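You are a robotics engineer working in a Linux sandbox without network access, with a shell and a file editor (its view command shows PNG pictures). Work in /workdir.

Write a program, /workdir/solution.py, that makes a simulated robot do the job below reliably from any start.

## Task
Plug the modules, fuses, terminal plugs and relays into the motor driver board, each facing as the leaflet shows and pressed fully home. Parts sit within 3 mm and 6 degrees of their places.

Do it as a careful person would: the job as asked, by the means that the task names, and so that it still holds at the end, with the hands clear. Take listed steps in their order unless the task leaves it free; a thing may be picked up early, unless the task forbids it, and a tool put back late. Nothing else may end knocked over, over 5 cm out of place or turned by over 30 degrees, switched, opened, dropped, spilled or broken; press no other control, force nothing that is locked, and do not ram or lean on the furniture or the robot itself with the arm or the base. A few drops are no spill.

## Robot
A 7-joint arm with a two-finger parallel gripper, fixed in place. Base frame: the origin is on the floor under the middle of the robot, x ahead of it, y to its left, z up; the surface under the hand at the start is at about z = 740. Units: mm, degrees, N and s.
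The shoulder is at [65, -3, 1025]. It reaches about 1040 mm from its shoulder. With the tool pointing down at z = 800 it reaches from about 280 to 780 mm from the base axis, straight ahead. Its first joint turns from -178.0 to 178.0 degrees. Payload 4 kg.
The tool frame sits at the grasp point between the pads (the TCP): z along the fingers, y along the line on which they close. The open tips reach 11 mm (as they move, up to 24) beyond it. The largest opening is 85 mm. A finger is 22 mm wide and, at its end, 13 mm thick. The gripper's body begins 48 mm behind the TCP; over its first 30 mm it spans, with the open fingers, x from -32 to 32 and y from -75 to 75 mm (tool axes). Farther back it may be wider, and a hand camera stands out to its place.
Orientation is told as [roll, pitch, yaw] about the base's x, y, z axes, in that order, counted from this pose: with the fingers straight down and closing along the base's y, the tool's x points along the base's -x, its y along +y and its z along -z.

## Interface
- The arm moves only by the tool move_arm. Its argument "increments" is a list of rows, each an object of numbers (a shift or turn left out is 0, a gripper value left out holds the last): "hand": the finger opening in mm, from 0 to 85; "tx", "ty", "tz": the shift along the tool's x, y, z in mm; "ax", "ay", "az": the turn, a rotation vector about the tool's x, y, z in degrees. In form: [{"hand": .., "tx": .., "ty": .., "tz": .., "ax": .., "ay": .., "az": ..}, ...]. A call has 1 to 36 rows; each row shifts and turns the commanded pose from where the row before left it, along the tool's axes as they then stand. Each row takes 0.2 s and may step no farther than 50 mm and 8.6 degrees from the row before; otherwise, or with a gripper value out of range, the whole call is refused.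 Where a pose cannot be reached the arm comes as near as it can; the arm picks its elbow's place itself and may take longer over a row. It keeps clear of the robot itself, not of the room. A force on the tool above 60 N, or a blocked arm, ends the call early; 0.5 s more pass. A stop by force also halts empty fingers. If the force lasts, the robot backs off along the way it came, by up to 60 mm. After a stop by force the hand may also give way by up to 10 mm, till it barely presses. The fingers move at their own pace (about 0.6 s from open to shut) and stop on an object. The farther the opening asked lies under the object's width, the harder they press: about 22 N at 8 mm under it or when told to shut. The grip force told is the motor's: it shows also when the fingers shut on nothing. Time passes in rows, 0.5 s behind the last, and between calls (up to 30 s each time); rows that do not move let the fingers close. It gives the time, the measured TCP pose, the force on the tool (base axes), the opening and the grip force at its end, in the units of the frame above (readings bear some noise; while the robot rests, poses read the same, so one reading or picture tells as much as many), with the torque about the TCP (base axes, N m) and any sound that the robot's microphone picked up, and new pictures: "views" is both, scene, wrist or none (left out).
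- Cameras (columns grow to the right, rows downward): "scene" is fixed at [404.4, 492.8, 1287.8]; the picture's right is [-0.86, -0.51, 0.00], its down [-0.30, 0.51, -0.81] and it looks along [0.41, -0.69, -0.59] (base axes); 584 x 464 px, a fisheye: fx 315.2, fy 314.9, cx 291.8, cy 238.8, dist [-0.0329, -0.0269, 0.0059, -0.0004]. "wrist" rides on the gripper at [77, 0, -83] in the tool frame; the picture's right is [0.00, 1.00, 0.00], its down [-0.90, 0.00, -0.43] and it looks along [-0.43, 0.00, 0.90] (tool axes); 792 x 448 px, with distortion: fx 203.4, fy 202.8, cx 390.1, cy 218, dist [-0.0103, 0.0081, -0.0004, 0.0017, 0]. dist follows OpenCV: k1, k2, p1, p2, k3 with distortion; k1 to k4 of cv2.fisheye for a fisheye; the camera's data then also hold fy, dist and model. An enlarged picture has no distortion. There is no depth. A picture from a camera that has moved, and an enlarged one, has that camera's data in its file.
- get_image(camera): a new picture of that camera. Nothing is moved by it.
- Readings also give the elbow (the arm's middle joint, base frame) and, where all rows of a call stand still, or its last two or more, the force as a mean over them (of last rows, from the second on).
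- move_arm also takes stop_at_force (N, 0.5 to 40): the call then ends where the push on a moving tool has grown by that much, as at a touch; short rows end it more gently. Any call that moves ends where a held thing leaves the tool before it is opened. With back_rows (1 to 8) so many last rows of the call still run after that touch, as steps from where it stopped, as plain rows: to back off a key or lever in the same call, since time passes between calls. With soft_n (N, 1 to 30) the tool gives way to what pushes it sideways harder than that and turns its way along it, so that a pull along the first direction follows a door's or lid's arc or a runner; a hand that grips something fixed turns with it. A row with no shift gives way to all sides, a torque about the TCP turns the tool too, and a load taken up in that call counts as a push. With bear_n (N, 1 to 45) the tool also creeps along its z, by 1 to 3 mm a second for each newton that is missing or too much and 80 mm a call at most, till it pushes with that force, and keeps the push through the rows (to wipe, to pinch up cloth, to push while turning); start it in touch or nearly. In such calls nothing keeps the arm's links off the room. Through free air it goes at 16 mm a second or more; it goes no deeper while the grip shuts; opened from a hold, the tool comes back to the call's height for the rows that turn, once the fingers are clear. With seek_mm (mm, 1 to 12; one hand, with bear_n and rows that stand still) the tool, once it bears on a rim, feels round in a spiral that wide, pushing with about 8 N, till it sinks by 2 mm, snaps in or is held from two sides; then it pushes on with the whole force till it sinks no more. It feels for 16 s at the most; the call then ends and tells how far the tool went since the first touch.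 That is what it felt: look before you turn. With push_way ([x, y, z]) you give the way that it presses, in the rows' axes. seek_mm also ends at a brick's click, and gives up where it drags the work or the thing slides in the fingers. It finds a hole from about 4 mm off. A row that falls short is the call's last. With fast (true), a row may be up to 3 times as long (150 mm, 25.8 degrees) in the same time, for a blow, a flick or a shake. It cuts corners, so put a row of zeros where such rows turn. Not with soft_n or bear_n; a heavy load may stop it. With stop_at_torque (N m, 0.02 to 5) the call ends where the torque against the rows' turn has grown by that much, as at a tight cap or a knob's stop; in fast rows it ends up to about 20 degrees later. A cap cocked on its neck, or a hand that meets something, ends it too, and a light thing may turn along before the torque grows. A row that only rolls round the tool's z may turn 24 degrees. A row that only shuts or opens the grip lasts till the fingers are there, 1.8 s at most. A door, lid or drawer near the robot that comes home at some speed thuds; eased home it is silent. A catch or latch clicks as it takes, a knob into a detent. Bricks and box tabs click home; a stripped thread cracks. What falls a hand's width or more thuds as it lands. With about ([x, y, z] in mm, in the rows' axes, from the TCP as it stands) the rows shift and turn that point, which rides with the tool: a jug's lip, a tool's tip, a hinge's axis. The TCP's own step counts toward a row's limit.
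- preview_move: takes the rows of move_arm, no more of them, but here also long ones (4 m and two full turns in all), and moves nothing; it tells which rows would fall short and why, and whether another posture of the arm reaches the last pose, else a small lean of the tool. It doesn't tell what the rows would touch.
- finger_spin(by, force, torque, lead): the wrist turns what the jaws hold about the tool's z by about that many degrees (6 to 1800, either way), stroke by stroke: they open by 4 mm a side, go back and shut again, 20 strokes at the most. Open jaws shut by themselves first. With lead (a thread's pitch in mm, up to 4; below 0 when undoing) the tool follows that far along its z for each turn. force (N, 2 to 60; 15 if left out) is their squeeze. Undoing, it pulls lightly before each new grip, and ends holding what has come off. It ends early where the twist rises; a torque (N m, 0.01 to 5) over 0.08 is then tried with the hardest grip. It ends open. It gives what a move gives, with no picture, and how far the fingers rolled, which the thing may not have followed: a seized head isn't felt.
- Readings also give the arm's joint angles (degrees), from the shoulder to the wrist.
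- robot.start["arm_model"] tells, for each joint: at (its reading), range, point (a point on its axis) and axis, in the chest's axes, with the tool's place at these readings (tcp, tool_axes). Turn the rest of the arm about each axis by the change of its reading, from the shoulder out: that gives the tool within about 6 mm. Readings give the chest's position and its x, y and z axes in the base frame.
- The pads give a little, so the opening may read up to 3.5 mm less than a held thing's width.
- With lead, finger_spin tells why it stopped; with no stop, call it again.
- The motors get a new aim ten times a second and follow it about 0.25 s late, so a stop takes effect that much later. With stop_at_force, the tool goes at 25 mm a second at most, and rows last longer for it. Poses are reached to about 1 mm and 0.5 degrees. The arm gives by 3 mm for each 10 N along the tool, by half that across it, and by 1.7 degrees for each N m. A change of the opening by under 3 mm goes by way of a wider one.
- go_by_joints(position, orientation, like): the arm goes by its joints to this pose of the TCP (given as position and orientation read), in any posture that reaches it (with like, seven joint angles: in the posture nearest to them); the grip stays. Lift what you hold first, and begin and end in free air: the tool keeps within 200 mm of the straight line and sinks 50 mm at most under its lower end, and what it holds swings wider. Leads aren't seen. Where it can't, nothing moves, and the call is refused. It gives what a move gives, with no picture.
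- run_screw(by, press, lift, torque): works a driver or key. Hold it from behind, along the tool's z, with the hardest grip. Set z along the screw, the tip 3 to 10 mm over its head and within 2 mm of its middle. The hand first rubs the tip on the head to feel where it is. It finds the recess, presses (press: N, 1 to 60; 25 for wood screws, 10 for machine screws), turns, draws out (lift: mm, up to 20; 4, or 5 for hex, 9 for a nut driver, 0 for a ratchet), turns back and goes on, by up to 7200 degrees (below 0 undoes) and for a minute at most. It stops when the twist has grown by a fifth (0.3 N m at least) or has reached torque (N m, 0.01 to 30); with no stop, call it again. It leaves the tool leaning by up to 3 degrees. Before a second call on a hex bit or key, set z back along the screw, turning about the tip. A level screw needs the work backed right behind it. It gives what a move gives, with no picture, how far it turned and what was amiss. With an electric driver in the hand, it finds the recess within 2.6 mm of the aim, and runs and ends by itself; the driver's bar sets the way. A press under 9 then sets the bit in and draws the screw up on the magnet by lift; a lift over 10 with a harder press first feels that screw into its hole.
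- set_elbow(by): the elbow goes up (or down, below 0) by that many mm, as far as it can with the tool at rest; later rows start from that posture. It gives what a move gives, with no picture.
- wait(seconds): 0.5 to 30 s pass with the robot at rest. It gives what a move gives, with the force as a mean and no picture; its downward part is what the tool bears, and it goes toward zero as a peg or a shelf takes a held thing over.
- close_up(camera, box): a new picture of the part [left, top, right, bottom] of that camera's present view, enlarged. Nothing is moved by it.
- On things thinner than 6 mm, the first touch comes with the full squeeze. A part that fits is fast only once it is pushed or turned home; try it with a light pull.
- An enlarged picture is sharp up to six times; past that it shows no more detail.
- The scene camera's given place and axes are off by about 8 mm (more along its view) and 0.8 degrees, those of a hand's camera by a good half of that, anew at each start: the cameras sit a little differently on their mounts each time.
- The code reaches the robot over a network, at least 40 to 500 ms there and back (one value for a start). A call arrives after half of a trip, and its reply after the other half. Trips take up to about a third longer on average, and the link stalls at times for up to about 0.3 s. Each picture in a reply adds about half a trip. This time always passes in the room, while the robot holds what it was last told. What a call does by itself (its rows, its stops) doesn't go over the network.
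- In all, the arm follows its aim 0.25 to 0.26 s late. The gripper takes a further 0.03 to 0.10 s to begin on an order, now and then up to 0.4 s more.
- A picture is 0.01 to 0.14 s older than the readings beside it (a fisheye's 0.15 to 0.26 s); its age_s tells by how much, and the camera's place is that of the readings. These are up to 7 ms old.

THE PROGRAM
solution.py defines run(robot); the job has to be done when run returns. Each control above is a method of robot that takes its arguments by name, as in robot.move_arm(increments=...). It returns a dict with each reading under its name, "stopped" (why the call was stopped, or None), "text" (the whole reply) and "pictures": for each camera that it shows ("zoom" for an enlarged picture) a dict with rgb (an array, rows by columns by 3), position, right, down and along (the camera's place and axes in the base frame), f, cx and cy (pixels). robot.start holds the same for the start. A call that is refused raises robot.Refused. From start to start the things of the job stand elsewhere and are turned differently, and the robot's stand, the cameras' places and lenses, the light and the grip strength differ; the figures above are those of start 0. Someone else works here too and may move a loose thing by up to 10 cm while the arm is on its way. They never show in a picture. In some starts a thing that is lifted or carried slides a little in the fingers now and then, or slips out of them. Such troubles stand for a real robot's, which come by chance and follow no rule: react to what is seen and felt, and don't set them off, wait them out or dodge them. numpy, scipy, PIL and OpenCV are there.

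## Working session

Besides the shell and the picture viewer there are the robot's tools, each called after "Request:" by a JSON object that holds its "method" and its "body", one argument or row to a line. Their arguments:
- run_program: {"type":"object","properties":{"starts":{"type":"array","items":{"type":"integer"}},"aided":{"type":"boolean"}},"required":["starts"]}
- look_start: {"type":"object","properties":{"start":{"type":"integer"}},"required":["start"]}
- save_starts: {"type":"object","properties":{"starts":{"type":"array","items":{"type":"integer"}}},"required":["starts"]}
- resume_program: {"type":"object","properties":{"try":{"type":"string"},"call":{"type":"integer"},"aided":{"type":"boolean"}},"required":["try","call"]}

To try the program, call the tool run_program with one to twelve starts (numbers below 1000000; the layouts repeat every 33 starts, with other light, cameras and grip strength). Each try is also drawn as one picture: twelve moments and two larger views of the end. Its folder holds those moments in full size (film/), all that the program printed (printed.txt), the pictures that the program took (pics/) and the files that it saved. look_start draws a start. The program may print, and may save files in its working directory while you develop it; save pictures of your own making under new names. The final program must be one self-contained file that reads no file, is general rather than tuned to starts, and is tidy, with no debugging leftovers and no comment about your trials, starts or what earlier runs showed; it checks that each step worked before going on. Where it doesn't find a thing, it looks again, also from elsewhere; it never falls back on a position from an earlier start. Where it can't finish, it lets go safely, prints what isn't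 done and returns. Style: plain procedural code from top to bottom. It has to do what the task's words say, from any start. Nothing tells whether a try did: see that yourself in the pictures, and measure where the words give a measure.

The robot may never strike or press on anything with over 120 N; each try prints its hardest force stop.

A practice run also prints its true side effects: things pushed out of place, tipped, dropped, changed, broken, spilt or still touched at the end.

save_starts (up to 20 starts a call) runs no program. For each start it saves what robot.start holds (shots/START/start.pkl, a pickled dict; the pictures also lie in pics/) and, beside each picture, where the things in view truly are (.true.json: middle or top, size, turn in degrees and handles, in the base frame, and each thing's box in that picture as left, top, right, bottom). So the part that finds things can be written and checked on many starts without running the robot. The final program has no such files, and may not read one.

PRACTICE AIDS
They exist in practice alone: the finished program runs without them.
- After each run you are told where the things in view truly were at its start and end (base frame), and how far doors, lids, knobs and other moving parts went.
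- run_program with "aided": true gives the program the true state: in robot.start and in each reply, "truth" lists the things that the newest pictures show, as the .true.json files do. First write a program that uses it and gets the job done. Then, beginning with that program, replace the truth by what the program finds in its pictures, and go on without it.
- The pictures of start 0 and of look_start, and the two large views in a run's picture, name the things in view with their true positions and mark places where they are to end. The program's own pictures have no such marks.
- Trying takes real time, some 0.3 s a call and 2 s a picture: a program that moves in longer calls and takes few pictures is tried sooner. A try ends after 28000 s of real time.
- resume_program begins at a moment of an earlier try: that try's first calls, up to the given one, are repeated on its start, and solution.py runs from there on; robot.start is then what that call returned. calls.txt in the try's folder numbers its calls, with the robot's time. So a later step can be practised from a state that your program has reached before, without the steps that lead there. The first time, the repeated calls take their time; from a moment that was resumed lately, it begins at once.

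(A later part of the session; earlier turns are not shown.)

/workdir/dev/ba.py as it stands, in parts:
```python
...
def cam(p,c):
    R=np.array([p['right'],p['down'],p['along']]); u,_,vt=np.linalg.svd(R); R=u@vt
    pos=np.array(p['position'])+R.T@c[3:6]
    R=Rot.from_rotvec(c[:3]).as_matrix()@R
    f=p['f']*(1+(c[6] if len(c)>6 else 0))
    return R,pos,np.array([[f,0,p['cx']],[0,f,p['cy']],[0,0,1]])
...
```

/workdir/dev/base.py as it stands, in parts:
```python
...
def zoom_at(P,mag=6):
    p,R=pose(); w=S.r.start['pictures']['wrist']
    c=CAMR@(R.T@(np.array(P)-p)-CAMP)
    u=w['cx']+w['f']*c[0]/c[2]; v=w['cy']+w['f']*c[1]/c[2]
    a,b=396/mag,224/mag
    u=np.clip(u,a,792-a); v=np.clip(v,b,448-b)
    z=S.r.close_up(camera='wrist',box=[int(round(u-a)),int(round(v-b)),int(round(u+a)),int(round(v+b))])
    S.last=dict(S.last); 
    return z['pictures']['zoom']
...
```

View /workdir/m.png

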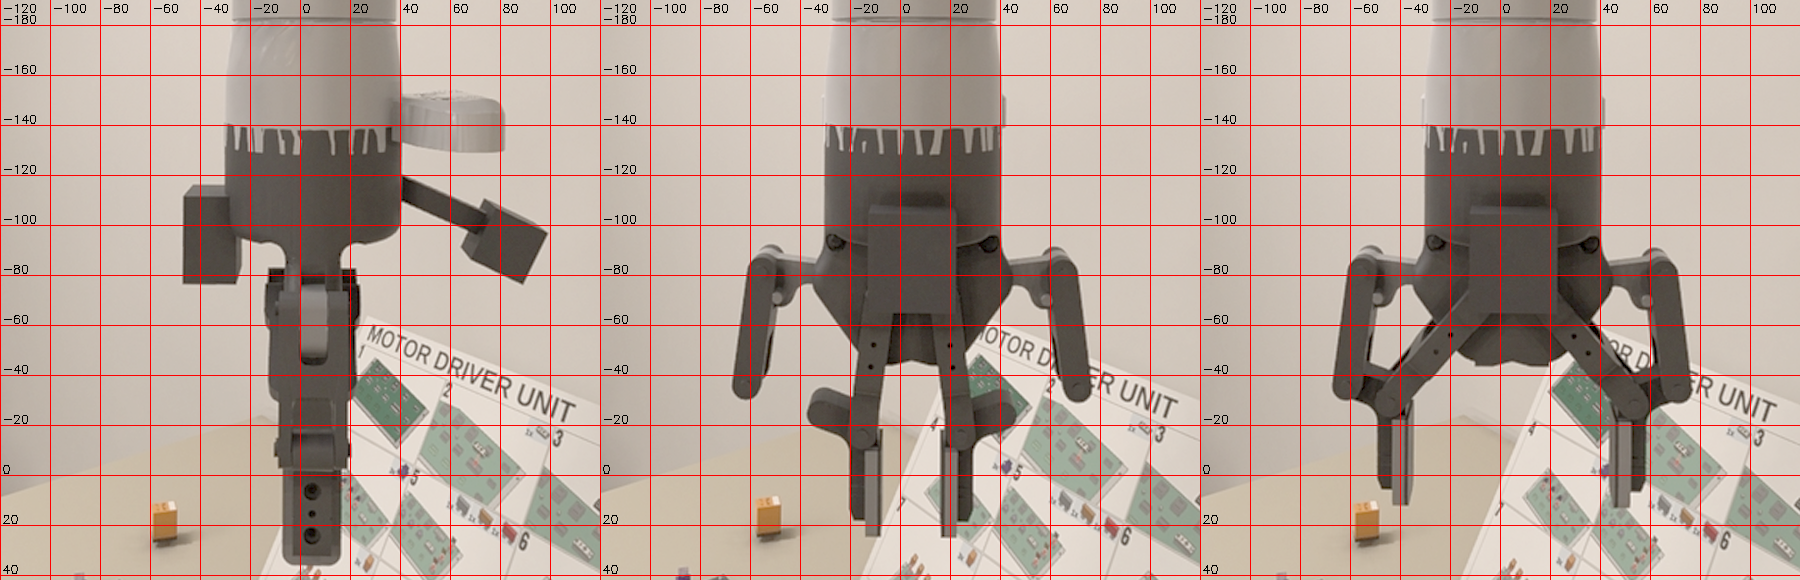

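```bash
mkdir -p /workdir/src && cd /workdir
cat > src/10_models.py <<'EOF'
"""Plug the modules, fuses, terminal plugs and relays into the motor driver board.

The hand camera surveys the table and is calibrated on the board's print. Each part is then
located by fitting a box model to close views, gripped (and set down and gripped anew if it
lies awkwardly), measured in the fingers, felt into its socket, pressed home and inspected.
Units are mm, degrees and N. A pose is a 4 x 4 matrix in the robot's base frame.
"""
import itertools
from functools import lru_cache
from types import SimpleNamespace

import cv2
import numpy as np
from scipy.optimize import least_squares
from scipy.spatial import ConvexHull
from scipy.spatial.transform import Rotation

job = SimpleNamespace()  # the robot, its last readings and what is known of the table

# ---------------------------------------------------------------------------------------------
# What the things look like
# ---------------------------------------------------------------------------------------------

# Colours relative to the table top, in log units: mean (brightness, red - green, blue - green),
# spread of these three, and how the last two follow the brightness.
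COLOURS = {
    "table": (-0.10, 0.00, 0.00, 0.25, 0.03, 0.04, 0.00, 0.00),
    "tray": (-0.80, -0.10, 0.26, 0.20, 0.04, 0.05, 0.00, 0.00),
    "socket": (-0.95, -0.08, 0.20, 0.35, 0.05, 0.08, 0.00, 0.00),
    "board": (-0.90, -0.75, -0.15, 0.30, 0.25, 0.12, 0.50, 0.20),
    "plate": (0.00, -0.07, 0.18, 0.35, 0.04, 0.06, 0.00, 0.00),
    "black": (-1.25, -0.04, 0.16, 0.25, 0.05, 0.08, 0.00, 0.00),
    "white": (0.25, -0.05, 0.14, 0.25, 0.04, 0.05, 0.00, 0.00),
    "orange": (-0.45, 0.50, -0.75, 0.35, 0.10, 0.20, 0.00, 0.00),
    "brown": (-0.40, 0.35, -0.55, 0.30, 0.08, 0.15, 0.00, 0.00),
    "red": (-0.75, 1.45, 0.10, 0.30, 0.25, 0.12, 0.00, 0.00),
    "grey": (-0.25, -0.07, 0.20, 0.25, 0.04, 0.05, 0.00, 0.00),
    "purple": (-0.85, 0.70, 1.20, 0.35, 0.18, 0.22, 0.00, 0.00),
    "green": (-0.60, -0.85, -0.50, 0.40, 0.14, 0.14, 0.00, 0.00),
    "gold": (-0.60, 0.20, -0.55, 0.40, 0.15, 0.35, 0.00, 0.00),
    "steel": (-0.15, -0.04, 0.10, 0.45, 0.05, 0.08, 0.00, 0.00),
}
COLOUR = {name: index for index, name in enumerate(COLOURS)}
ANY_COLOUR = len(COLOURS)


def box(x, y, length, width, low, high):
    """The lowest and the highest corner of a box that is centred on (x, y)."""
    return [[x - length / 2, y - width / 2, low], [x + length / 2, y + width / 2, high]]


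def model(pieces):
    """A model from (box, colour, edge radius) pieces; a radius of None marks unreliable edges."""
    boxes = np.array([piece[0] for piece in pieces], float)
    return SimpleNamespace(
        boxes=boxes,
        colours=np.array([COLOUR[piece[1]] for piece in pieces]),
        radii=np.array([np.nan if piece[2] is None else piece[2] for piece in pieces]),
        middle=(boxes[:, 0].min(0) + boxes[:, 1].max(0)) / 2)


def part_kind(colour, socket, grips, others, pieces, symmetric=False):
    """A kind of part. Its origin is where it meets the socket's top, its axes are the board's.

    The fingers may close on the `grips` boxes; with the `others` they make up its solid shape.
    """
    kind = model(pieces)
    kind.colour, kind.socket, kind.symmetric = colour, socket, symmetric
    kind.grips = np.array(grips, float)
    kind.solid = np.array(grips + others, float)
    kind.pin_length = -kind.solid[:, 0, 2].min()
    kind.height = kind.solid[:, 1, 2].max()
    return kind


def headers(count, spacing, height):
    """The solid pin rows and the visible pieces of a module's two pin headers."""
    rows = [box(0, y, count * 2.54 - 1.9, 0.64, -6, 0) for y in (-spacing, spacing)]
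    pieces = [(box(0, y, count * 2.54, 2.5, 0, height), "black", 0) for y in (-spacing, spacing)]
    pieces += [(box((i - (count - 1) / 2) * 2.54, y, 0.64, 0.64, -6, 0), "gold", None)
               for y in (-spacing, spacing) for i in range(count)]
    return rows, pieces


def processor():
    rows, pieces = headers(15, 7.62, 2.4)
    pieces += [(box(0, 0, 45, 18, 2.4, 3.8), "white", 0),
               (box(19, 0, 8.9, 7.7, 3.8, 7.75), "grey", 0.4),
               (box(-17.5, 0, 5.6, 7.2, 3.8, 6.4), "black", 0.3),
               (box(-8, 0, 3.3, 5.7, 3.8, 5.9), "red", 0.3),
               (box(3, 0, 7.5, 2.5, 3.8, 4.8), "black", None),
               (box(3, 0, 2.5, 7.5, 3.8, 4.8), "black", None),
               (box(3, 0, 5, 5, 3.8, 4.8), "black", None)]
    return part_kind("white", "processor", [box(0, 0, 45, 18, 0, 4)],
                     rows + [box(19, 0, 7, 7.7, 4, 7.8), box(-13, 0, 14, 7, 4, 6.3)], pieces)


def display():
    rows, pieces = headers(6, 7.62, 3)
    body = box(0, 0, 49.9, 18.9, 3, 11.5)
    pieces.append((body, "black", 0))
    for x in (-18.6, -6.87, 4.87, 16.6):
        pieces += [(box(x, y, 5, 1.3, 11.5, 11.55), "white", 0) for y in (-6.6, 0, 6.6)]
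        pieces += [(box(x + dx, y, 1.3, 5, 11.5, 11.55), "white", 0)
                   for dx in (-3.3, 3.3) for y in (-3.3, 3.3)]
        pieces.append((box(x + 5.55, -6.7, 1.6, 1.6, 11.5, 11.55), "white", None))
    return part_kind("black", "display", [body], rows + [box(0, 0, 15.2, 17.7, 0, 3)], pieces)


def driver():
    rows, pieces = headers(8, 6.35, 2.4)
    heat_sink = box(2.5, 0, 11.5, 9.5, 4, 16.3)
    pieces += [(box(0, 0, 20.3, 15.35, 2.4, 4), "purple", 0), (heat_sink, "purple", 0),
               (box(-7, 0, 3.3, 3.3, 4, 5.4), "white", None)]
    return part_kind("purple", "driver", [heat_sink, box(0, 0, 20.3, 15.35, 0, 4)], rows, pieces)


def fuse(colour):
    pieces = [(box(0, 0, 18.35, 3.85, 0, 10.2), colour, 0.4),
              (box(0, 0, 18.95, 5.1, 10.2, 12.3), colour, 0.4)]
    pieces += [(box(x, 0, 5.1, 0.8, -6.4, 0), "steel", 0) for x in (-4.65, 4.65)]
    return part_kind(colour, "fuse", [box(0, 0, 18.7, 4, 0, 12.3)],
                     [box(0, 0, 18.7, 5.1, 10.2, 12.3), box(0, 0, 14.4, 0.8, -6.5, 0)],
                     pieces, symmetric=True)


def plug(ways, socket):
    body = box(0, -2.05, ways * 5.06, 13.9, 0, 11.95)
    shank = box(0, 0, ways * 5.08 - 0.85, 6.55, -8, 0)
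    pieces = [(body, "green", 0.7), (shank, "green", 0.2)]
    for x in (np.arange(ways) - (ways - 1) / 2) * 5.08:
        pieces += [(box(x, -9, 3.2, 0.2, 3, 8), "black", 0),
                   (box(x, -0.8, 2.5, 2.5, 11.95, 12.2), "steel", None)]
    return part_kind("green", socket, [body], [shank], pieces)


def relay():
    pieces = [(box(0, 0, 21.35, 27.75, 3.55, 34.9), "orange", 0.9),
              (box(0, 0, 21.25, 27.7, 0, 3.55), "black", 0),
              (box(0, 9, 18.1, 6.8, 34.9, 34.92), "white", 0)]
    pieces += [(box(x, y, 3.9, 0.8, -7, 0), "steel", 0)
               for x, y in ((-5.6, -8), (0, -8), (5.6, -8), (-2.8, 8), (2.8, 8))]
    return part_kind("orange", "relay", [box(0, 0, 21.5, 27.8, 0, 35)],
                     [box(0, -8, 15, 0.8, -7, 0), box(0, 8, 9.5, 0.8, -7, 0)], pieces)


KINDS = {
    "processor module": processor(), "display module": display(), "stepper driver": driver(),
    "grey fuse": fuse("grey"), "brown fuse": fuse("brown"), "red fuse": fuse("red"),
    "wide plug": plug(4, "wide"), "narrow plug": plug(2, "narrow"), "relay": relay(),
}
LOOK_ALIKES = {"wide plug": "narrow plug", "narrow plug": "wide plug",
               "relay": "brown fuse", "brown fuse": "relay"}

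# The board's frame: origin in the middle of its top face, x along its print, y towards the relays.
# The places are in the order of the leaflet's steps.
PLACES = [
    ("PROCESSOR", "processor module", 55, -4), ("DISPLAY", "display module", 55, 56),
    ("DRIVER 1", "stepper driver", -105, -4), ("DRIVER 2", "stepper driver", -55, -4),
    ("DRIVER 3", "stepper driver", -5, -4),
    ("FUSE 2 A", "grey fuse", 115, 56), ("FUSE 5 A", "brown fuse", 115, -4),
    ("FUSE 10 A", "red fuse", 115, -58),
    ("MOTOR 1", "wide plug", -105, -58), ("MOTOR 2", "wide plug", -55, -58),
    ("MOTOR 3", "wide plug", -5, -58), ("12 V IN", "narrow plug", 55, -58),
    ("RELAY 1", "relay", -105, 56), ("RELAY 2", "relay", -55, 56), ("RELAY 3", "relay", -5, 56),
]
# Length, width and height of each socket, then length and width of the outline printed round it.
SOCKETS = {
    "processor": (42.55, 20.5, 8.5, 46.14, 24.14), "display": (20, 20.5, 8.5, 23.7, 24.13),
    "driver": (24.5, 18, 8.5, 28.16, 21.8), "fuse": (22, 8, 11, 25.56, 11.73),
    "wide": (24.5, 11.5, 11, 28.12, 15.3), "narrow": (14.5, 11.5, 11, 18.1, 15.3),
    "relay": (24, 30, 12, 27.67, 33.9),
}
# The empty holders on the two trays beside the board.
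HOLDERS = [
    ("relay", -315, 55), ("driver", -270, 55), ("processor", -210, 55), ("driver", -315, 0),
    ("fuse", -270, 0), ("relay", -225, 0), ("fuse", -315, -55), ("wide", -270, -55),
    ("narrow", -225, -55), ("display", 235, 55), ("relay", 310, 55), ("driver", 220, 0),
    ("wide", 310, 0), ("wide", 220, -55), ("fuse", 285, -55),
]
BOARD_HEIGHT = 13.6
TABLE_GUESS = 740.0


def fixture():
    """The board on its base plate with the trays beside it, lowest pieces first."""
    low, deck = -BOARD_HEIGHT, 4 - BOARD_HEIGHT
    pieces = [(box(-270, 0, 190, 170, low, deck), "tray", None),
              (box(265, 0, 160, 170, low, deck), "tray", None),
              (box(0, 0, 310, 192, low, deck), "plate", None),
              (box(0, 0, 280, 180, -1.6, 0), "board", None)]
    pieces += [(box(x, y, *SOCKETS[socket][:2], deck, deck + 10.2), "socket", None)
               for socket, x, y in HOLDERS]
    pieces += [(box(x, 22, 7, 7, 0, 6.5), "steel", None) for x in (-130, -80, -30)]
    for _, name, x, y in PLACES:
        length, width, height = SOCKETS[KINDS[name].socket][:3]
        colour = "green" if KINDS[name].colour == "green" else "socket"
        pieces.append((box(x, y, length, width, 0, height), colour, None))
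    return model(pieces)


FIXTURE = fixture()

# The leaflet's frame: origin in the middle of its foot edge, y to its back.
LEAFLET_WIDTH, LEAFLET_LENGTH, LEAFLET_LEAN, LEAFLET_DEPTH = 420, 297, 27, 193

# The hand, in tool axes; the fingers come on top of these boxes.
FINGER_WIDTH, FINGER_THICKNESS, FINGER_LENGTH = 22, 13, 38
HAND = np.array([
    box(0, 0, 16, 150, -92, -30), box(0, 0, 64, 150, -78, -48), box(0, 0, 80, 80, -340, -78),
    box(-41, 0, 28, 38, -120, -82), box(63, 0, 50, 34, -120, -80), box(93, 0, 10, 34, -112, -90),
    box(60, 0, 44, 90, -160, -130)], float)

# The arm: upper arm, forearm and wrist-to-TCP lengths, and joint limits less a margin.
UPPER_ARM, FOREARM, WRIST = 420.8, 314.4, 309.5
JOINT_LIMITS = np.array([170, 120, 170, 141, 168, 113, 166])
EOF
cat > src/20_geometry.py <<'EOF'


# ---------------------------------------------------------------------------------------------
# Poses, rays, collisions and reach
# ---------------------------------------------------------------------------------------------

UP = np.array([0.0, 0.0, 1.0])
TOOL_DOWN = np.diag([-1.0, 1.0, -1.0])


def turn(axis, degrees):
    """The rotation matrix (or stack of them) about the x, y or z axis."""
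    vector = np.radians(np.asarray(degrees, float))[..., None] * np.eye(3)["xyz".index(axis)]
    return Rotation.from_rotvec(vector).as_matrix()


def make_pose(axes=np.eye(3), position=(0, 0, 0)):
    axes, position = np.asarray(axes, float), np.asarray(position, float)
    pose = np.zeros(np.broadcast_shapes(axes.shape[:-2], position.shape[:-1]) + (4, 4))
    pose[..., :3, :3], pose[..., :3, 3], pose[..., 3, 3] = axes, position, 1
    return pose


def inverse(pose):
    axes = np.swapaxes(pose[..., :3, :3], -1, -2)
    return make_pose(axes, -(axes @ pose[..., :3, 3:])[..., 0])


def shifted(pose, offset):
    return make_pose(pose[..., :3, :3], pose[..., :3, 3] + offset)


def place(pose, points):
    """Points given in a pose's frame, in the base frame."""
    return points @ pose[:3, :3].T + pose[:3, 3]


def twisted(pose, pivot, twist):
    """A pose turned about its own point `pivot` by twist[:3] (radians), then shifted by twist[3:]."""
    axes = Rotation.from_rotvec(twist[..., :3]).as_matrix() @ pose[..., :3, :3]
    return make_pose(axes, pose[..., :3, 3] + (pose[..., :3, :3] - axes) @ pivot + twist[..., 3:])


def difference(pose, other, pivot=np.zeros(3)):
    """The twist that takes `pose` to `other`."""
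    rotation = Rotation.from_matrix(other[:3, :3] @ pose[:3, :3].T).as_rotvec()
    return np.r_[rotation, place(other, pivot) - place(pose, pivot)]


def apart(pose, other, pivot=np.zeros(3)):
    """The distance and the angle between two poses."""
    twist = difference(pose, other, pivot)
    return np.linalg.norm(twist[3:]), np.degrees(np.linalg.norm(twist[:3]))


def unit(vectors):
    return vectors / np.maximum(np.linalg.norm(vectors, axis=-1, keepdims=True), 1e-9)


def corners(boxes):
    picks = np.array(list(itertools.product((0, 1), repeat=3)))
    return boxes[..., picks, np.arange(3)]


def cast(boxes, origin, rays):
    """Where rays first meet the boxes: distance in ray lengths, box (-1 for none), face axis."""
    steps = (1 / np.where(abs(rays) < 1e-9, 1e-9, rays)).astype(np.float32)
    origin = np.broadcast_to(origin, rays.shape).astype(np.float32)
    boxes = boxes.astype(np.float32)
    entries, leave = [], np.inf
    for axis in range(3):
        low = (boxes[:, 0, axis] - origin[:, axis, None]) * steps[:, axis, None]
        high = (boxes[:, 1, axis] - origin[:, axis, None]) * steps[:, axis, None]
        entries.append(np.minimum(low, high))
        leave = np.minimum(leave, np.maximum(low, high))
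    enter = np.maximum(np.maximum(entries[0], entries[1]), entries[2])
    enter[(enter > leave) | (leave < 0)] = np.inf
    rows, first = np.arange(len(rays)), enter.argmin(1)
    distance = enter[rows, first]
    face = np.argmax([entry[rows, first] for entry in entries], axis=0)
    return distance, np.where(np.isfinite(distance), first, -1), face


def hidden(bodies, eye, points):
    """Which points lie behind one of the (pose, boxes) bodies, seen from `eye`."""
    behind = np.zeros(len(points), bool)
    for pose, boxes in bodies:
        back = inverse(pose)
        origin = place(back, eye)
        rays = place(back, points) - origin
        behind |= (1 - cast(boxes, origin, rays)[0]) * np.linalg.norm(rays, axis=1) > 0.8
    return behind


def oriented(poses, boxes):
    """Centres, axes and half sizes of boxes (B, or P x B) at P poses, as flat arrays."""
    poses = poses.reshape(-1, 4, 4)
    boxes = np.broadcast_to(boxes, (len(poses),) + boxes.shape[-3:])
    centres = np.einsum("pij,pbj->pbi", poses[:, :3, :3], boxes.mean(2)) + poses[:, None, :3, 3]
    halves = (boxes[:, :, 1] - boxes[:, :, 0]) / 2
    axes = np.repeat(poses[:, :3, :3], boxes.shape[1], axis=0)
    return centres.reshape(-1, 3), axes, halves.reshape(-1, 3)


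def clearance(poses, boxes, bodies, enough=6.0):
    """For each pose, the least gap (up to `enough`) between its boxes and the (pose, boxes) bodies."""
    centres, axes, halves = oriented(poses, boxes)
    extents = np.einsum("nij,nj->ni", abs(axes), halves) + enough
    low, high = (centres - extents).T.copy(), (centres + extents).T.copy()
    lowest, highest = low.min(1), high.max(1)
    gaps = np.full(len(centres), float(enough))
    following, last = [1, 2, 0], [2, 0, 1]
    for body in bodies:
        for centre, frame, half in zip(*oriented(*body)):
            start, end = centre - abs(frame) @ half, centre + abs(frame) @ half
            if (start > highest).any() or (end < lowest).any():
                continue
            near = np.flatnonzero(((low < end[:, None]) & (high > start[:, None])).all(0))
            if not len(near):
                continue
            own = halves[near]
            cos = np.swapaxes(axes[near], 1, 2) @ frame
            size = abs(cos)
            offset = np.einsum("nji,nj->ni", axes[near], centre - centres[near])
            own_faces = abs(offset) - own - size @ half
            its_faces = (abs(np.einsum("nij,ni->nj", cos, offset)) - half
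                         - np.einsum("nij,ni->nj", size, own))
            crossings = (abs(offset[:, last, None] * cos[:, following]
                             - offset[:, following, None] * cos[:, last])
                         - own[:, following, None] * size[:, last]
                         - own[:, last, None] * size[:, following]
                         - half[following] * size[:, :, last] - half[last] * size[:, :, following])
            sines = np.sqrt(np.maximum(1 - cos ** 2, 1e-9))
            crossings = np.where(sines > 0.1, crossings / sines, -np.inf)
            gap = np.max([own_faces.max(1), its_faces.max(1), crossings.max((1, 2))], axis=0)
            gaps[near] = np.minimum(gaps[near], gap)
    return gaps.reshape(-1, boxes.shape[-3]).min(1)


def tip_reach(opening):
    """How far the fingertips stand beyond the TCP; they swing out as the fingers shut."""
    return 24 - 57.15 + np.sqrt(57.15 ** 2 - (np.asarray(opening) / 2 - 5) ** 2)


def finger_boxes(inner, outer):
    """The room that the two fingers take between two openings (arrays give one pair for each)."""
    inner, outer = np.broadcast_arrays(np.asarray(inner, float), np.asarray(outer, float))
    side = np.full(inner.shape, FINGER_WIDTH / 2)
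    back, tip = tip_reach(outer) - FINGER_LENGTH, tip_reach(inner)
    near, far = inner / 2, outer / 2 + FINGER_THICKNESS
    boxes = np.array([[[-side, near, back], [side, far, tip]],
                      [[-side, -far, back], [side, -near, tip]]])
    return np.moveaxis(boxes, (0, 1, 2), (-3, -2, -1))


def hand_boxes(opening):
    """The hand behind its fingers."""
    knuckles = box(0, 0, 38, opening + 64, -48, tip_reach(opening) - 34)
    return np.r_[[knuckles], HAND]


def joint_angles(poses, roll):
    """Joint angles for TCP poses with the upper arm rolled by `roll`, and which are within limits."""
    axes = poses[:, :3, :3]
    roll = np.broadcast_to(np.asarray(roll, float), len(poses))
    wrist = poses[:, :3, 3] - WRIST * axes[:, :, 2] - job.shoulder
    cosine = ((wrist ** 2).sum(1) - UPPER_ARM ** 2 - FOREARM ** 2) / (2 * UPPER_ARM * FOREARM)
    elbow = np.degrees(np.arccos(np.clip(cosine, -1, 1)))
    forearm = turn("z", -roll) @ turn("y", elbow)
    arm = UPPER_ARM * UP + FOREARM * forearm[:, :, 2]
    spare = wrist[:, 0] ** 2 + wrist[:, 1] ** 2 - arm[:, 1] ** 2
    radius = np.sqrt(np.maximum(spare, 1))
    pan = np.degrees(np.arctan2(wrist[:, 1], wrist[:, 0]) - np.arctan2(arm[:, 1], radius))
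    lift = np.degrees(np.arctan2(radius, wrist[:, 2]) - np.arctan2(arm[:, 0], arm[:, 2]))
    rest = np.swapaxes(turn("z", pan) @ turn("y", lift) @ forearm, 1, 2) @ axes @ turn("z", 180)
    angles = np.c_[pan, lift, roll, elbow,
                   -np.degrees(np.arctan2(rest[:, 1, 2], rest[:, 0, 2])),
                   np.degrees(np.arccos(np.clip(rest[:, 2, 2], -1, 1))),
                   -np.degrees(np.arctan2(rest[:, 2, 1], -rest[:, 2, 0]))]
    fine = (abs(angles) < JOINT_LIMITS).all(1) & (elbow > 18) & (spare > 130 ** 2)
    return angles, fine & (angles[:, 5] > 12)


def posture(poses):
    """The easiest joint angles for each TCP pose, and their strain (infinite if out of reach)."""
    best, strain = np.zeros((len(poses), 7)), np.full(len(poses), np.inf)
    for roll in (0, 30, -30, 55, -55):
        todo = np.flatnonzero(strain > abs(roll) / 30)
        if not len(todo):
            break
        angles, fine = joint_angles(poses[todo], roll)
        room = np.c_[JOINT_LIMITS - abs(angles), angles[:, 3] - 18, angles[:, 5] - 12].min(1)
        cost = np.where(fine, abs(roll) / 30 + np.clip(1 - room / 12, 0, 1), np.inf)
        better = cost < strain[todo]
        best[todo[better]], strain[todo[better]] = angles[better], cost[better]
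    return best, strain


def table_body():
    return make_pose(), np.array([box(600, 0, 1600, 2400, job.table - 100, job.table)])


def leaflet_bodies():
    """The leaning sheet and the stand behind it."""
    sheet = box(0, 6, LEAFLET_WIDTH + 8, 20, 0, LEAFLET_LENGTH + 4)
    stand = box(0, LEAFLET_DEPTH / 2, LEAFLET_WIDTH + 8, LEAFLET_DEPTH + 4, 0, 5)
    return [(job.leaflet @ make_pose(turn("x", -LEAFLET_LEAN)), np.array([sheet])),
            (job.leaflet, np.array([stand]))]


def part_body(part):
    """The room that a part takes; generous while its pose isn't known."""
    if part.pose is not None:
        return part.pose, KINDS[part.name].solid
    size = 64 if part.name in ("relay", "display module", "processor module") else 38
    top = job.table + (56 if part.name == "relay" else 36)
    return make_pose(), np.array([box(*part.point[:2], size, size, job.table, top)])


def surroundings(but=None):
    """All that the hand must keep clear of, as (pose, boxes) bodies."""
    bodies = [table_body()]
    if job.board is not None:
        bodies.append((job.board, FIXTURE.boxes))
    if job.leaflet is not None:
        bodies += leaflet_bodies()
    return bodies + [part_body(part) for part in job.loose + job.fitted if part is not but]
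EOF
cat > src/30_vision.py <<'EOF'


# ---------------------------------------------------------------------------------------------
# Pictures, and fitting models to them
# ---------------------------------------------------------------------------------------------

PALETTE = np.array(list(COLOURS.values()), np.float32)


def mounted(camera, error):
    """A camera pose corrected by the error of its mount (rotation vector, shift)."""
    return camera @ make_pose(Rotation.from_rotvec(error[:3]).as_matrix(), error[3:])


def camera_pose(picture):
    axes = np.array([picture["right"], picture["down"], picture["along"]]).T
    return make_pose(Rotation.from_matrix(axes).as_matrix(), picture["position"])


def make_view(picture):
    told = camera_pose(picture)
    return SimpleNamespace(
        rgb=cv2.GaussianBlur(np.asarray(picture["rgb"], np.float32), (0, 0), 0.6),
        told=told, camera=mounted(told, job.mount_error), focal=float(picture["f"]),
        centre=np.array([picture["cx"], picture["cy"]], float),
        tool=job.tool, opening=job.reading["opening"], backdrop=None)


def look(point, span):
    """An enlarged picture of the hand camera round a point, `span` mm high."""
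    lens = job.lens
    x, y, depth = place(inverse(job.tool @ job.mount), np.asarray(point, float))
    zoom = np.clip(lens.size[1] * depth / (lens.focal * span), 1, 6)
    half = lens.size / (2 * zoom)
    middle = np.clip(lens.centre + lens.focal * np.array([x, y]) / depth, half, lens.size - half)
    frame = [int(round(value)) for value in np.r_[middle - half, middle + half]]
    reply = job.robot.close_up(camera="wrist", box=frame)
    return make_view(reply["pictures"]["zoom"])


def project(view, points, camera=None):
    camera = view.camera if camera is None else camera
    local = (points - camera[:3, 3]) @ camera[:3, :3]
    return local[..., :2] / np.maximum(local[..., 2:], 1) * view.focal + view.centre


def pixel_rays(view, pixels):
    """Rays through pixels, each as long as one unit of depth."""
    local = np.c_[(pixels - view.centre) / view.focal, np.ones(len(pixels))]
    return local @ view.camera[:3, :3].T


def on_level(view, pixels, height):
    rays, eye = pixel_rays(view, pixels), view.camera[:3, 3]
    return eye + rays * (height - eye[2]) / np.minimum(rays[:, 2:], -1e-3)


def pixels_per_mm(view, point):
    return view.focal / max(place(inverse(view.camera), point)[2], 20)


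def inside(view, pixels, margin=0):
    size = np.array(view.rgb.shape[1::-1])
    return ((pixels >= margin) & (pixels <= size - 1 - margin)).all(-1)


def lookup(image, pixels):
    """The image's values at the nearest pixels."""
    columns = np.clip(pixels[..., 0] + 0.5, 0, image.shape[1] - 1).astype(int)
    rows = np.clip(pixels[..., 1] + 0.5, 0, image.shape[0] - 1).astype(int)
    return image[rows, columns]


def tones(rgb):
    """Brightness, red - green and blue - green, in log units relative to the table top."""
    logs = np.log((rgb + 8) / (job.table_colour + 8)).astype(np.float32)
    return logs.mean(-1), logs[..., 0] - logs[..., 1], logs[..., 2] - logs[..., 1]


def likeness(tone, colour):
    """The log likelihood of tones under a colour (or an array of colours), floored at zero."""
    model_ = np.moveaxis(PALETTE[np.minimum(colour, ANY_COLOUR - 1)], -1, 0)
    bright = tone[0] - model_[0]
    distance = ((bright / model_[3]) ** 2
                + ((tone[1] - model_[1] - model_[6] * bright) / model_[4]) ** 2
                + ((tone[2] - model_[2] - model_[7] * bright) / model_[5]) ** 2)
    density = 4 / (model_[3] * model_[4] * model_[5]) * (1 + distance / 6) ** -4.5
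    return np.log1p(density)


def paint_backdrop(view, but=None):
    """Note for each pixel the colour expected there without the part `but`."""
    view.backdrop = np.full(view.rgb.shape[:2], COLOUR["table"], np.uint8)
    shapes = []
    if job.leaflet is not None:
        shapes.append((np.vstack([place(pose, corners(boxes[0]))
                                  for pose, boxes in leaflet_bodies()]), ANY_COLOUR))
    if job.board is not None:
        shapes += zip(place(job.board, corners(FIXTURE.boxes)), FIXTURE.colours)
    others = [part for part in job.loose + job.fitted if part is not but and part.pose is not None]
    for part in others:
        shapes += [(points, ANY_COLOUR) for points in place(part.pose, corners(part_body(part)[1]))]
    fingers = finger_boxes(view.opening, view.opening)
    links = fingers + [[-4, -4, -22], [4, 4, -32]]
    shapes += [(points, ANY_COLOUR) for points in place(view.tool, corners(np.r_[fingers, links]))]
    for points, colour in shapes:
        if place(inverse(view.camera), points)[:, 2].max() > 20:
            outline = cv2.convexHull(np.clip(project(view, points), -3e4, 3e4).astype(np.int32))
            cv2.fillConvexPoly(view.backdrop, outline, int(colour))
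    view.blockers = [part_body(part) for part in others] + [(view.tool, fingers)]
    if job.board is not None:
        view.blockers.append((job.board, FIXTURE.boxes))


def evidence(view, colours, slack, shrink=1):
    """For each colour a map of how much better it explains the pixels than the backdrop does.

    The backdrop may be off by `slack` pixels; the maps are smaller by the factor `shrink`.
    """
    size = (view.rgb.shape[1] // shrink, view.rgb.shape[0] // shrink)
    rgb = view.rgb[:size[1] * shrink, :size[0] * shrink]
    tone = tones(cv2.resize(rgb, size, interpolation=cv2.INTER_AREA))
    backdrop = view.backdrop[shrink // 2::shrink, shrink // 2::shrink][:size[1], :size[0]]
    kernel = np.ones((2 * int(round(slack / shrink)) + 1,) * 2, np.uint8)
    expected = np.zeros(backdrop.shape, np.float32)
    for colour in np.unique(backdrop[backdrop != ANY_COLOUR]):
        where = cv2.dilate((backdrop == colour).astype(np.uint8), kernel) > 0
        expected[where] = np.maximum(expected[where], likeness([t[where] for t in tone], colour))
    return {colour: np.clip(likeness(tone, colour) - expected, -3, 3) * (backdrop != ANY_COLOUR)
            for colour in colours}


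@lru_cache(maxsize=None)
def silhouettes(name):
    """What a kind of part shows to each of many directions: sample points, colours and area."""
    kind, count, samples = KINDS[name], 500, 200
    heights = 1 - (2 * np.arange(count) + 1) / count
    angles = np.arange(count) * np.pi * (3 - np.sqrt(5))
    directions = np.c_[np.c_[np.cos(angles), np.sin(angles)] * np.sqrt(1 - heights ** 2)[:, None],
                       heights]
    lattice = (np.arange(700)[:, None] * np.array([0.7548777, 0.5698403]) + 0.5) % 1
    hull = corners(kind.boxes).reshape(-1, 3)
    points, colours, areas = [], [], []
    for direction in directions:
        across = unit(np.eye(3)[0] - direction[0] * direction)
        plane = np.array([across, np.cross(direction, across)])
        low, span = (hull @ plane.T).min(0), np.ptp(hull @ plane.T, axis=0)
        origins = (low + lattice * span) @ plane + 100 * direction
        distance, piece, _ = cast(kind.boxes, origins, np.tile(-direction, (len(origins), 1)))
        hits = np.flatnonzero(piece >= 0)
        areas.append(span.prod() * len(hits) / len(origins))
        hits = np.resize(hits, samples)
        points.append(origins[hits] - distance[hits, None] * direction)
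        colours.append(kind.colours[piece[hits]])
    return directions, np.array(points, np.float32), np.array(colours), np.array(areas)


def rough_scorer(name, views, point):
    """A function that scores many poses of a part by the colours that they would cover."""
    kind = KINDS[name]
    directions, points, colours, areas = silhouettes(name)
    shades, layers = np.unique(colours, return_inverse=True)
    layers = layers.reshape(colours.shape)
    hull = corners(kind.solid).reshape(-1, 3)
    prepared = []
    for view in views:
        scale = pixels_per_mm(view, point)
        shrink = max(1, int(scale / 2.2))
        maps = evidence(view, shades, 0.8 * scale, shrink)
        stack = np.array([np.pad(cv2.GaussianBlur(maps[shade], (0, 0), 0.45 * scale / shrink), 1)
                          for shade in shades])
        lens = np.diag([view.focal / shrink, view.focal / shrink, 1])
        lens[:2, 2] = (view.centre + 0.5) / shrink + 1
        prepared.append((view.camera[:3, 3], lens @ inverse(view.camera)[:3], stack))

    def score(poses):
        middles = poses[:, :3, :3] @ kind.middle + poses[:, :3, 3]
        total = np.zeros(len(poses))
        for eye, projection, stack in prepared:
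            side = (np.einsum("pji,pj->pi", poses[:, :3, :3], eye - middles) @ directions.T).argmax(1)
            matrix = (projection @ poses).astype(np.float32)
            image = matrix[:, :, :3] @ np.swapaxes(points[side], 1, 2) + matrix[:, :, 3:]
            columns = np.clip(image[:, 0] / image[:, 2], 0, stack.shape[2] - 1).astype(int)
            rows = np.clip(image[:, 1] / image[:, 2], 0, stack.shape[1] - 1).astype(int)
            total += stack[layers[side], rows, columns].mean(1) * areas[side]
        sunk = job.table - 1.5 - (poses[:, 2, :3] @ hull.T).min(1) - poses[:, 2, 3]
        return total / len(views) - 25 * np.maximum(sunk, 0)

    return score


def climb(score, poses, pivot, stages, freedom=np.eye(6)):
    """Improve poses by random steps; a stage is (poses kept, rounds, turn, shift).

    The columns of `freedom` are the twists that the steps are made of.
    """
    values = score(poses)
    for keep, rounds, angle, shift in stages:
        order = np.argsort(-values)[:keep]
        poses, values = poses[order], values[order]
        rows, tries = np.arange(len(poses)), 8
        for _ in range(rounds):
            steps = job.random.normal(size=(len(poses) * tries, 6))
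            steps *= np.repeat([np.radians(angle), shift], 3)
            steps *= job.random.uniform(0.2, 1, (len(steps), 1))
            trials = twisted(np.repeat(poses, tries, axis=0), pivot, steps @ freedom.T)
            scores = score(trials)
            best = rows * tries + scores.reshape(-1, tries).argmax(1)
            better = scores[best] > values
            poses[better], values[better] = trials[best[better]], scores[best[better]]
    order = np.argsort(-values)
    return poses[order], values[order]


def edge_points(boxes, spacing):
    """Points along the longer edges of boxes, with each one's box and the axis of its edge."""
    points, owners, axes = [], [], []
    for owner, (low, high) in enumerate(boxes):
        for axis in np.flatnonzero(high - low > 1.5):
            length = high[axis] - low[axis] - 1
            count = max(1, int(length / spacing))
            ends = corners(boxes[owner])
            for end in np.unique(ends[ends[:, axis] == low[axis]].round(1), axis=0, return_index=True)[1]:
                start = ends[ends[:, axis] == low[axis]][end]
                points += [start + np.eye(3)[axis] * (0.5 + length * (i + 0.5) / count)
                           for i in range(count)]
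                owners += [owner] * count
                axes += [axis] * count
    return np.array(points), np.array(owners), np.eye(3)[axes]


@lru_cache(maxsize=None)
def part_edges(name):
    kind = KINDS[name]
    sharp = np.flatnonzero(np.isfinite(kind.radii))
    points, owners, along = edge_points(kind.boxes[sharp], 1.4 if name == "relay" else 1.0)
    return points, sharp[owners], along


def image_normals(view, points, along):
    """The pixels of edge points, and the normals of the edges in the picture."""
    pixels = project(view, points)
    tangents = unit(project(view, points + 0.1 * along) - pixels)
    return pixels, np.c_[tangents[:, 1], -tangents[:, 0]]


def profiles(image, pixels, normals, reach):
    """The image's values on short lines across edges."""
    steps = np.arange(-reach, reach + 1)[None, :, None]
    total = 0
    for aside in (-1.5, 0, 1.5):
        starts = pixels + aside * np.c_[-normals[:, 1], normals[:, 0]]
        grid = (starts[:, None] + steps * normals[:, None]).astype(np.float32)
        total = total + cv2.remap(image, grid[..., 0], grid[..., 1], cv2.INTER_LINEAR,
                                  borderMode=cv2.BORDER_REPLICATE)
    return total / 3


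def best_peaks(signal, merit):
    """For each row, the peak of `signal` with most merit: its offset from the middle, and that merit."""
    peaks = (signal[:, 1:-1] >= signal[:, :-2]) & (signal[:, 1:-1] >= signal[:, 2:])
    merit = peaks * merit[:, 1:-1]
    rows, index = np.arange(len(signal)), merit.argmax(1) + 1
    before, at, after = signal[rows, index - 1], signal[rows, index], signal[rows, index + 1]
    fraction = np.clip(0.5 * (before - after) / np.minimum(before - 2 * at + after, -1e-6), -1, 1)
    return index + fraction - (signal.shape[1] - 1) / 2, merit.max(1)


def find_edges(name, pose, view, reach):
    """Match a part's visible edges in a view: their points, normals, pixel offsets and weights."""
    kind = KINDS[name]
    local, owners, along = part_edges(name)
    eye = view.camera[:3, 3]
    origin = place(inverse(pose), eye)
    rays = local - origin
    ranges = np.linalg.norm(rays, axis=1)
    crosswise = np.cross(unit(rays), along)
    seen = (1 - np.minimum(cast(kind.boxes, origin, rays)[0], 1)) * ranges < 0.15
    seen &= np.linalg.norm(crosswise, axis=1) > 0.25
    seen &= inside(view, project(view, place(pose, local)), reach + 5)
    seen[seen] = ~hidden(view.blockers, eye, place(pose, local[seen]))
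    points, owners, crosswise = place(pose, local[seen]), owners[seen], unit(crosswise[seen])
    pixels, normals = image_normals(view, points, along[seen] @ pose[:3, :3].T)
    pieces, faces, colours = [], [], []
    for side in (-1, 1):
        rays = pixel_rays(view, pixels + 1.2 * side * normals) @ pose[:3, :3]
        _, piece, face = cast(kind.boxes, origin, rays)
        behind = lookup(view.backdrop, pixels + 4 * side * normals)
        pieces.append(piece)
        faces.append(face)
        colours.append(np.where(piece >= 0, kind.colours[piece], behind))
    outline = (pieces[0] < 0) != (pieces[1] < 0)
    crease = (faces[0] != faces[1]) & (kind.radii[owners] < 0.3) & (pieces[0] >= 0)
    keep = outline | crease | (colours[0] != colours[1])
    if not keep.any():
        return points[keep], normals[keep], np.zeros(0), np.zeros(0)
    lines = profiles(view.rgb, pixels[keep], normals[keep], reach + 3)
    slope = np.linalg.norm(lines[:, 4:-2] - lines[:, 2:-4], axis=2)
    contrast = np.linalg.norm(np.log((lines[:, 4:-2] + 15) / (lines[:, 2:-4] + 15)), axis=2)
    tone = tones(lines)
    first, second = (np.where(colour[keep, None] == ANY_COLOUR, 2.5,
                              likeness(tone, colour[keep, None])) for colour in colours)
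    first_better = np.clip(first - second, -2, 2)
    step = (first_better[:, :-6] + first_better[:, 1:-5]
            - first_better[:, 5:-1] - first_better[:, 6:])
    nearness = np.exp(-0.5 * (np.arange(-reach, reach + 1) / (0.7 * reach)) ** 2)
    offsets, merit = best_peaks(slope, np.minimum(contrast, 0.4) * nearness / (1 + np.exp(-step / 2)))
    rounded = (kind.radii[owners] * (abs(crosswise).sum(1) - 1) * view.focal / ranges[seen]
               * ((pieces[0] == owners).astype(int) - (pieces[1] == owners)))
    weights = np.clip((merit - 0.02) / 0.1, 0, 1)
    return points[keep], normals[keep], offsets + rounded[keep], weights


def fit_edges(name, pose, views, reaches=(10, 7, 5, 3, 3), prior=None):
    """Refine a pose on the edges in the views; also gives the share of the edges that agree.

    A prior is a pose and the stiffness (6 x 6) with which the fit is drawn towards it.
    """
    middle = KINDS[name].middle
    anchor, stiffness = prior or (pose, np.diag([10.0] * 3 + [0.05] * 3))
    agreement = 0.0
    for reach in reaches:
        rows, offsets, weights = [], [], []
        for view in views:
            points, normals, offset, weight = find_edges(name, pose, view, reach)
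            local = place(inverse(view.camera), points)
            gradient = np.c_[normals, -(normals * local[:, :2]).sum(1) / local[:, 2]]
            gradient = (gradient * view.focal / local[:, 2:]) @ view.camera[:3, :3].T
            rows.append(np.c_[np.cross(points - place(pose, middle), gradient), gradient])
            offsets.append(offset)
            weights.append(weight)
        rows, offsets, weights = np.vstack(rows), np.concatenate(offsets), np.concatenate(weights)
        if len(rows) < 10:
            return pose, 0.0
        pull, twist = difference(pose, anchor, middle), np.zeros(6)
        for tolerance in np.geomspace(reach / 2, max(0.7, reach / 5), 5):
            trust = 0.2 * weights / (1 + ((offsets - rows @ twist) / tolerance) ** 2)
            twist = np.linalg.solve(rows.T @ (rows * trust[:, None]) + stiffness,
                                    rows.T @ (trust * offsets) + stiffness @ pull)
        pose = twisted(pose, middle, twist)
        agreement = np.mean((abs(offsets - rows @ twist) < 1.2) & (weights > 0.1))
    return pose, agreement


def fine_scores(name, poses, views):
    """For each pose, the colour evidence summed over the area that it shows, and that area."""
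    kind = KINDS[name]
    scores, areas = np.zeros(len(poses)), np.zeros(len(poses))
    for view in views:
        scale = pixels_per_mm(view, place(poses[0], kind.middle))
        maps = evidence(view, np.unique(kind.colours), 0.6 * scale)
        eye, stride = view.camera[:3, 3], max(1, int(scale * 0.45))
        for index, pose in enumerate(poses):
            outline = project(view, place(pose, corners(kind.boxes).reshape(-1, 3)))
            low, high = (np.clip(bound, 0, np.array(view.rgb.shape[1::-1]) - 1).astype(int)
                         for bound in (outline.min(0), outline.max(0)))
            low -= low % stride
            pixels = np.mgrid[low[0]:high[0] + 1:stride, low[1]:high[1] + 1:stride].reshape(2, -1).T
            rays = pixel_rays(view, pixels)
            depth, piece, _ = cast(kind.boxes, place(inverse(pose), eye), rays @ pose[:3, :3])
            shown = piece >= 0
            shown[shown] = ~hidden(view.blockers, eye, eye + rays[shown] * depth[shown, None])
            cell = (stride / scale) ** 2 / len(views)
            for colour, values in maps.items():
                mine = pixels[shown & (kind.colours[piece] == colour)]
                scores[index] += values[mine[:, 1], mine[:, 0]].sum() * cell
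            areas[index] += shown.sum() * cell
    return scores, areas


def distinct(name, poses, count):
    """The first `count` poses that differ from one another."""
    kind, chosen = KINDS[name], []
    half_turn = make_pose(turn("z", 180))
    for pose in poses:
        twins = chosen + [other @ half_turn for other in chosen if kind.symmetric]
        gaps = [apart(pose, other, kind.middle) for other in twins]
        if all(distance > 4 or angle > 20 for distance, angle in gaps):
            chosen.append(pose)
        if len(chosen) == count:
            break
    return chosen


def best_fit(name, poses, views, prior=None):
    """Refine candidate poses and give the best, with how sure it is."""
    fits = [fit_edges(name, pose, views, prior=prior) for pose in poses]
    scores, areas = fine_scores(name, [fit[0] for fit in fits], views)
    merits = scores + 0.5 * areas.max() * np.array([fit[1] for fit in fits])
    order = np.argsort(-merits)
    best = order[0]
    pose, agreement = fits[best]
    rivals = [merits[index] for index in order[1:] if len(distinct(name, [pose, fits[index][0]], 2)) > 1]
    return SimpleNamespace(
        name=name, pose=pose, agreement=agreement, merit=merits[best],
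        match=scores[best] / max(areas[best], 1), lead=merits[best] - max(rivals, default=-1e3))


def search_pose(name, views, point, spread):
    """The best pose of a part that lies in any way within about `spread` mm of a point."""
    middle = KINDS[name].middle
    score = rough_scorer(name, views, point)
    quarter_turns = Rotation.create_group("O").as_matrix()
    level = turn("z", job.random.uniform(0, 360, 2400)) @ np.tile(quarter_turns, (100, 1, 1))
    axes = np.r_[level, Rotation.from_quat(job.random.normal(size=(2400, 4))).as_matrix()]
    points = point + job.random.normal(size=(len(axes), 3)) * spread * np.array([1, 1, 0.6])
    poses, _ = climb(score, make_pose(axes, points - axes @ middle), middle,
                     [(300, 2, 14, 4), (120, 4, 10, 2), (40, 8, 6, 1.2)])
    seeds = np.array(distinct(name, poses, 2))
    flips = make_pose(quarter_turns, middle - quarter_turns @ middle)
    poses, _ = climb(score, np.r_[poses[:10], (seeds[:, None] @ flips).reshape(-1, 4, 4)], middle,
                     [(58, 6, 6, 2), (30, 10, 4, 0.9), (20, 10, 2, 0.4)])
    return best_fit(name, distinct(name, poses, 5), views)
EOF
```

```text
(no output)
```

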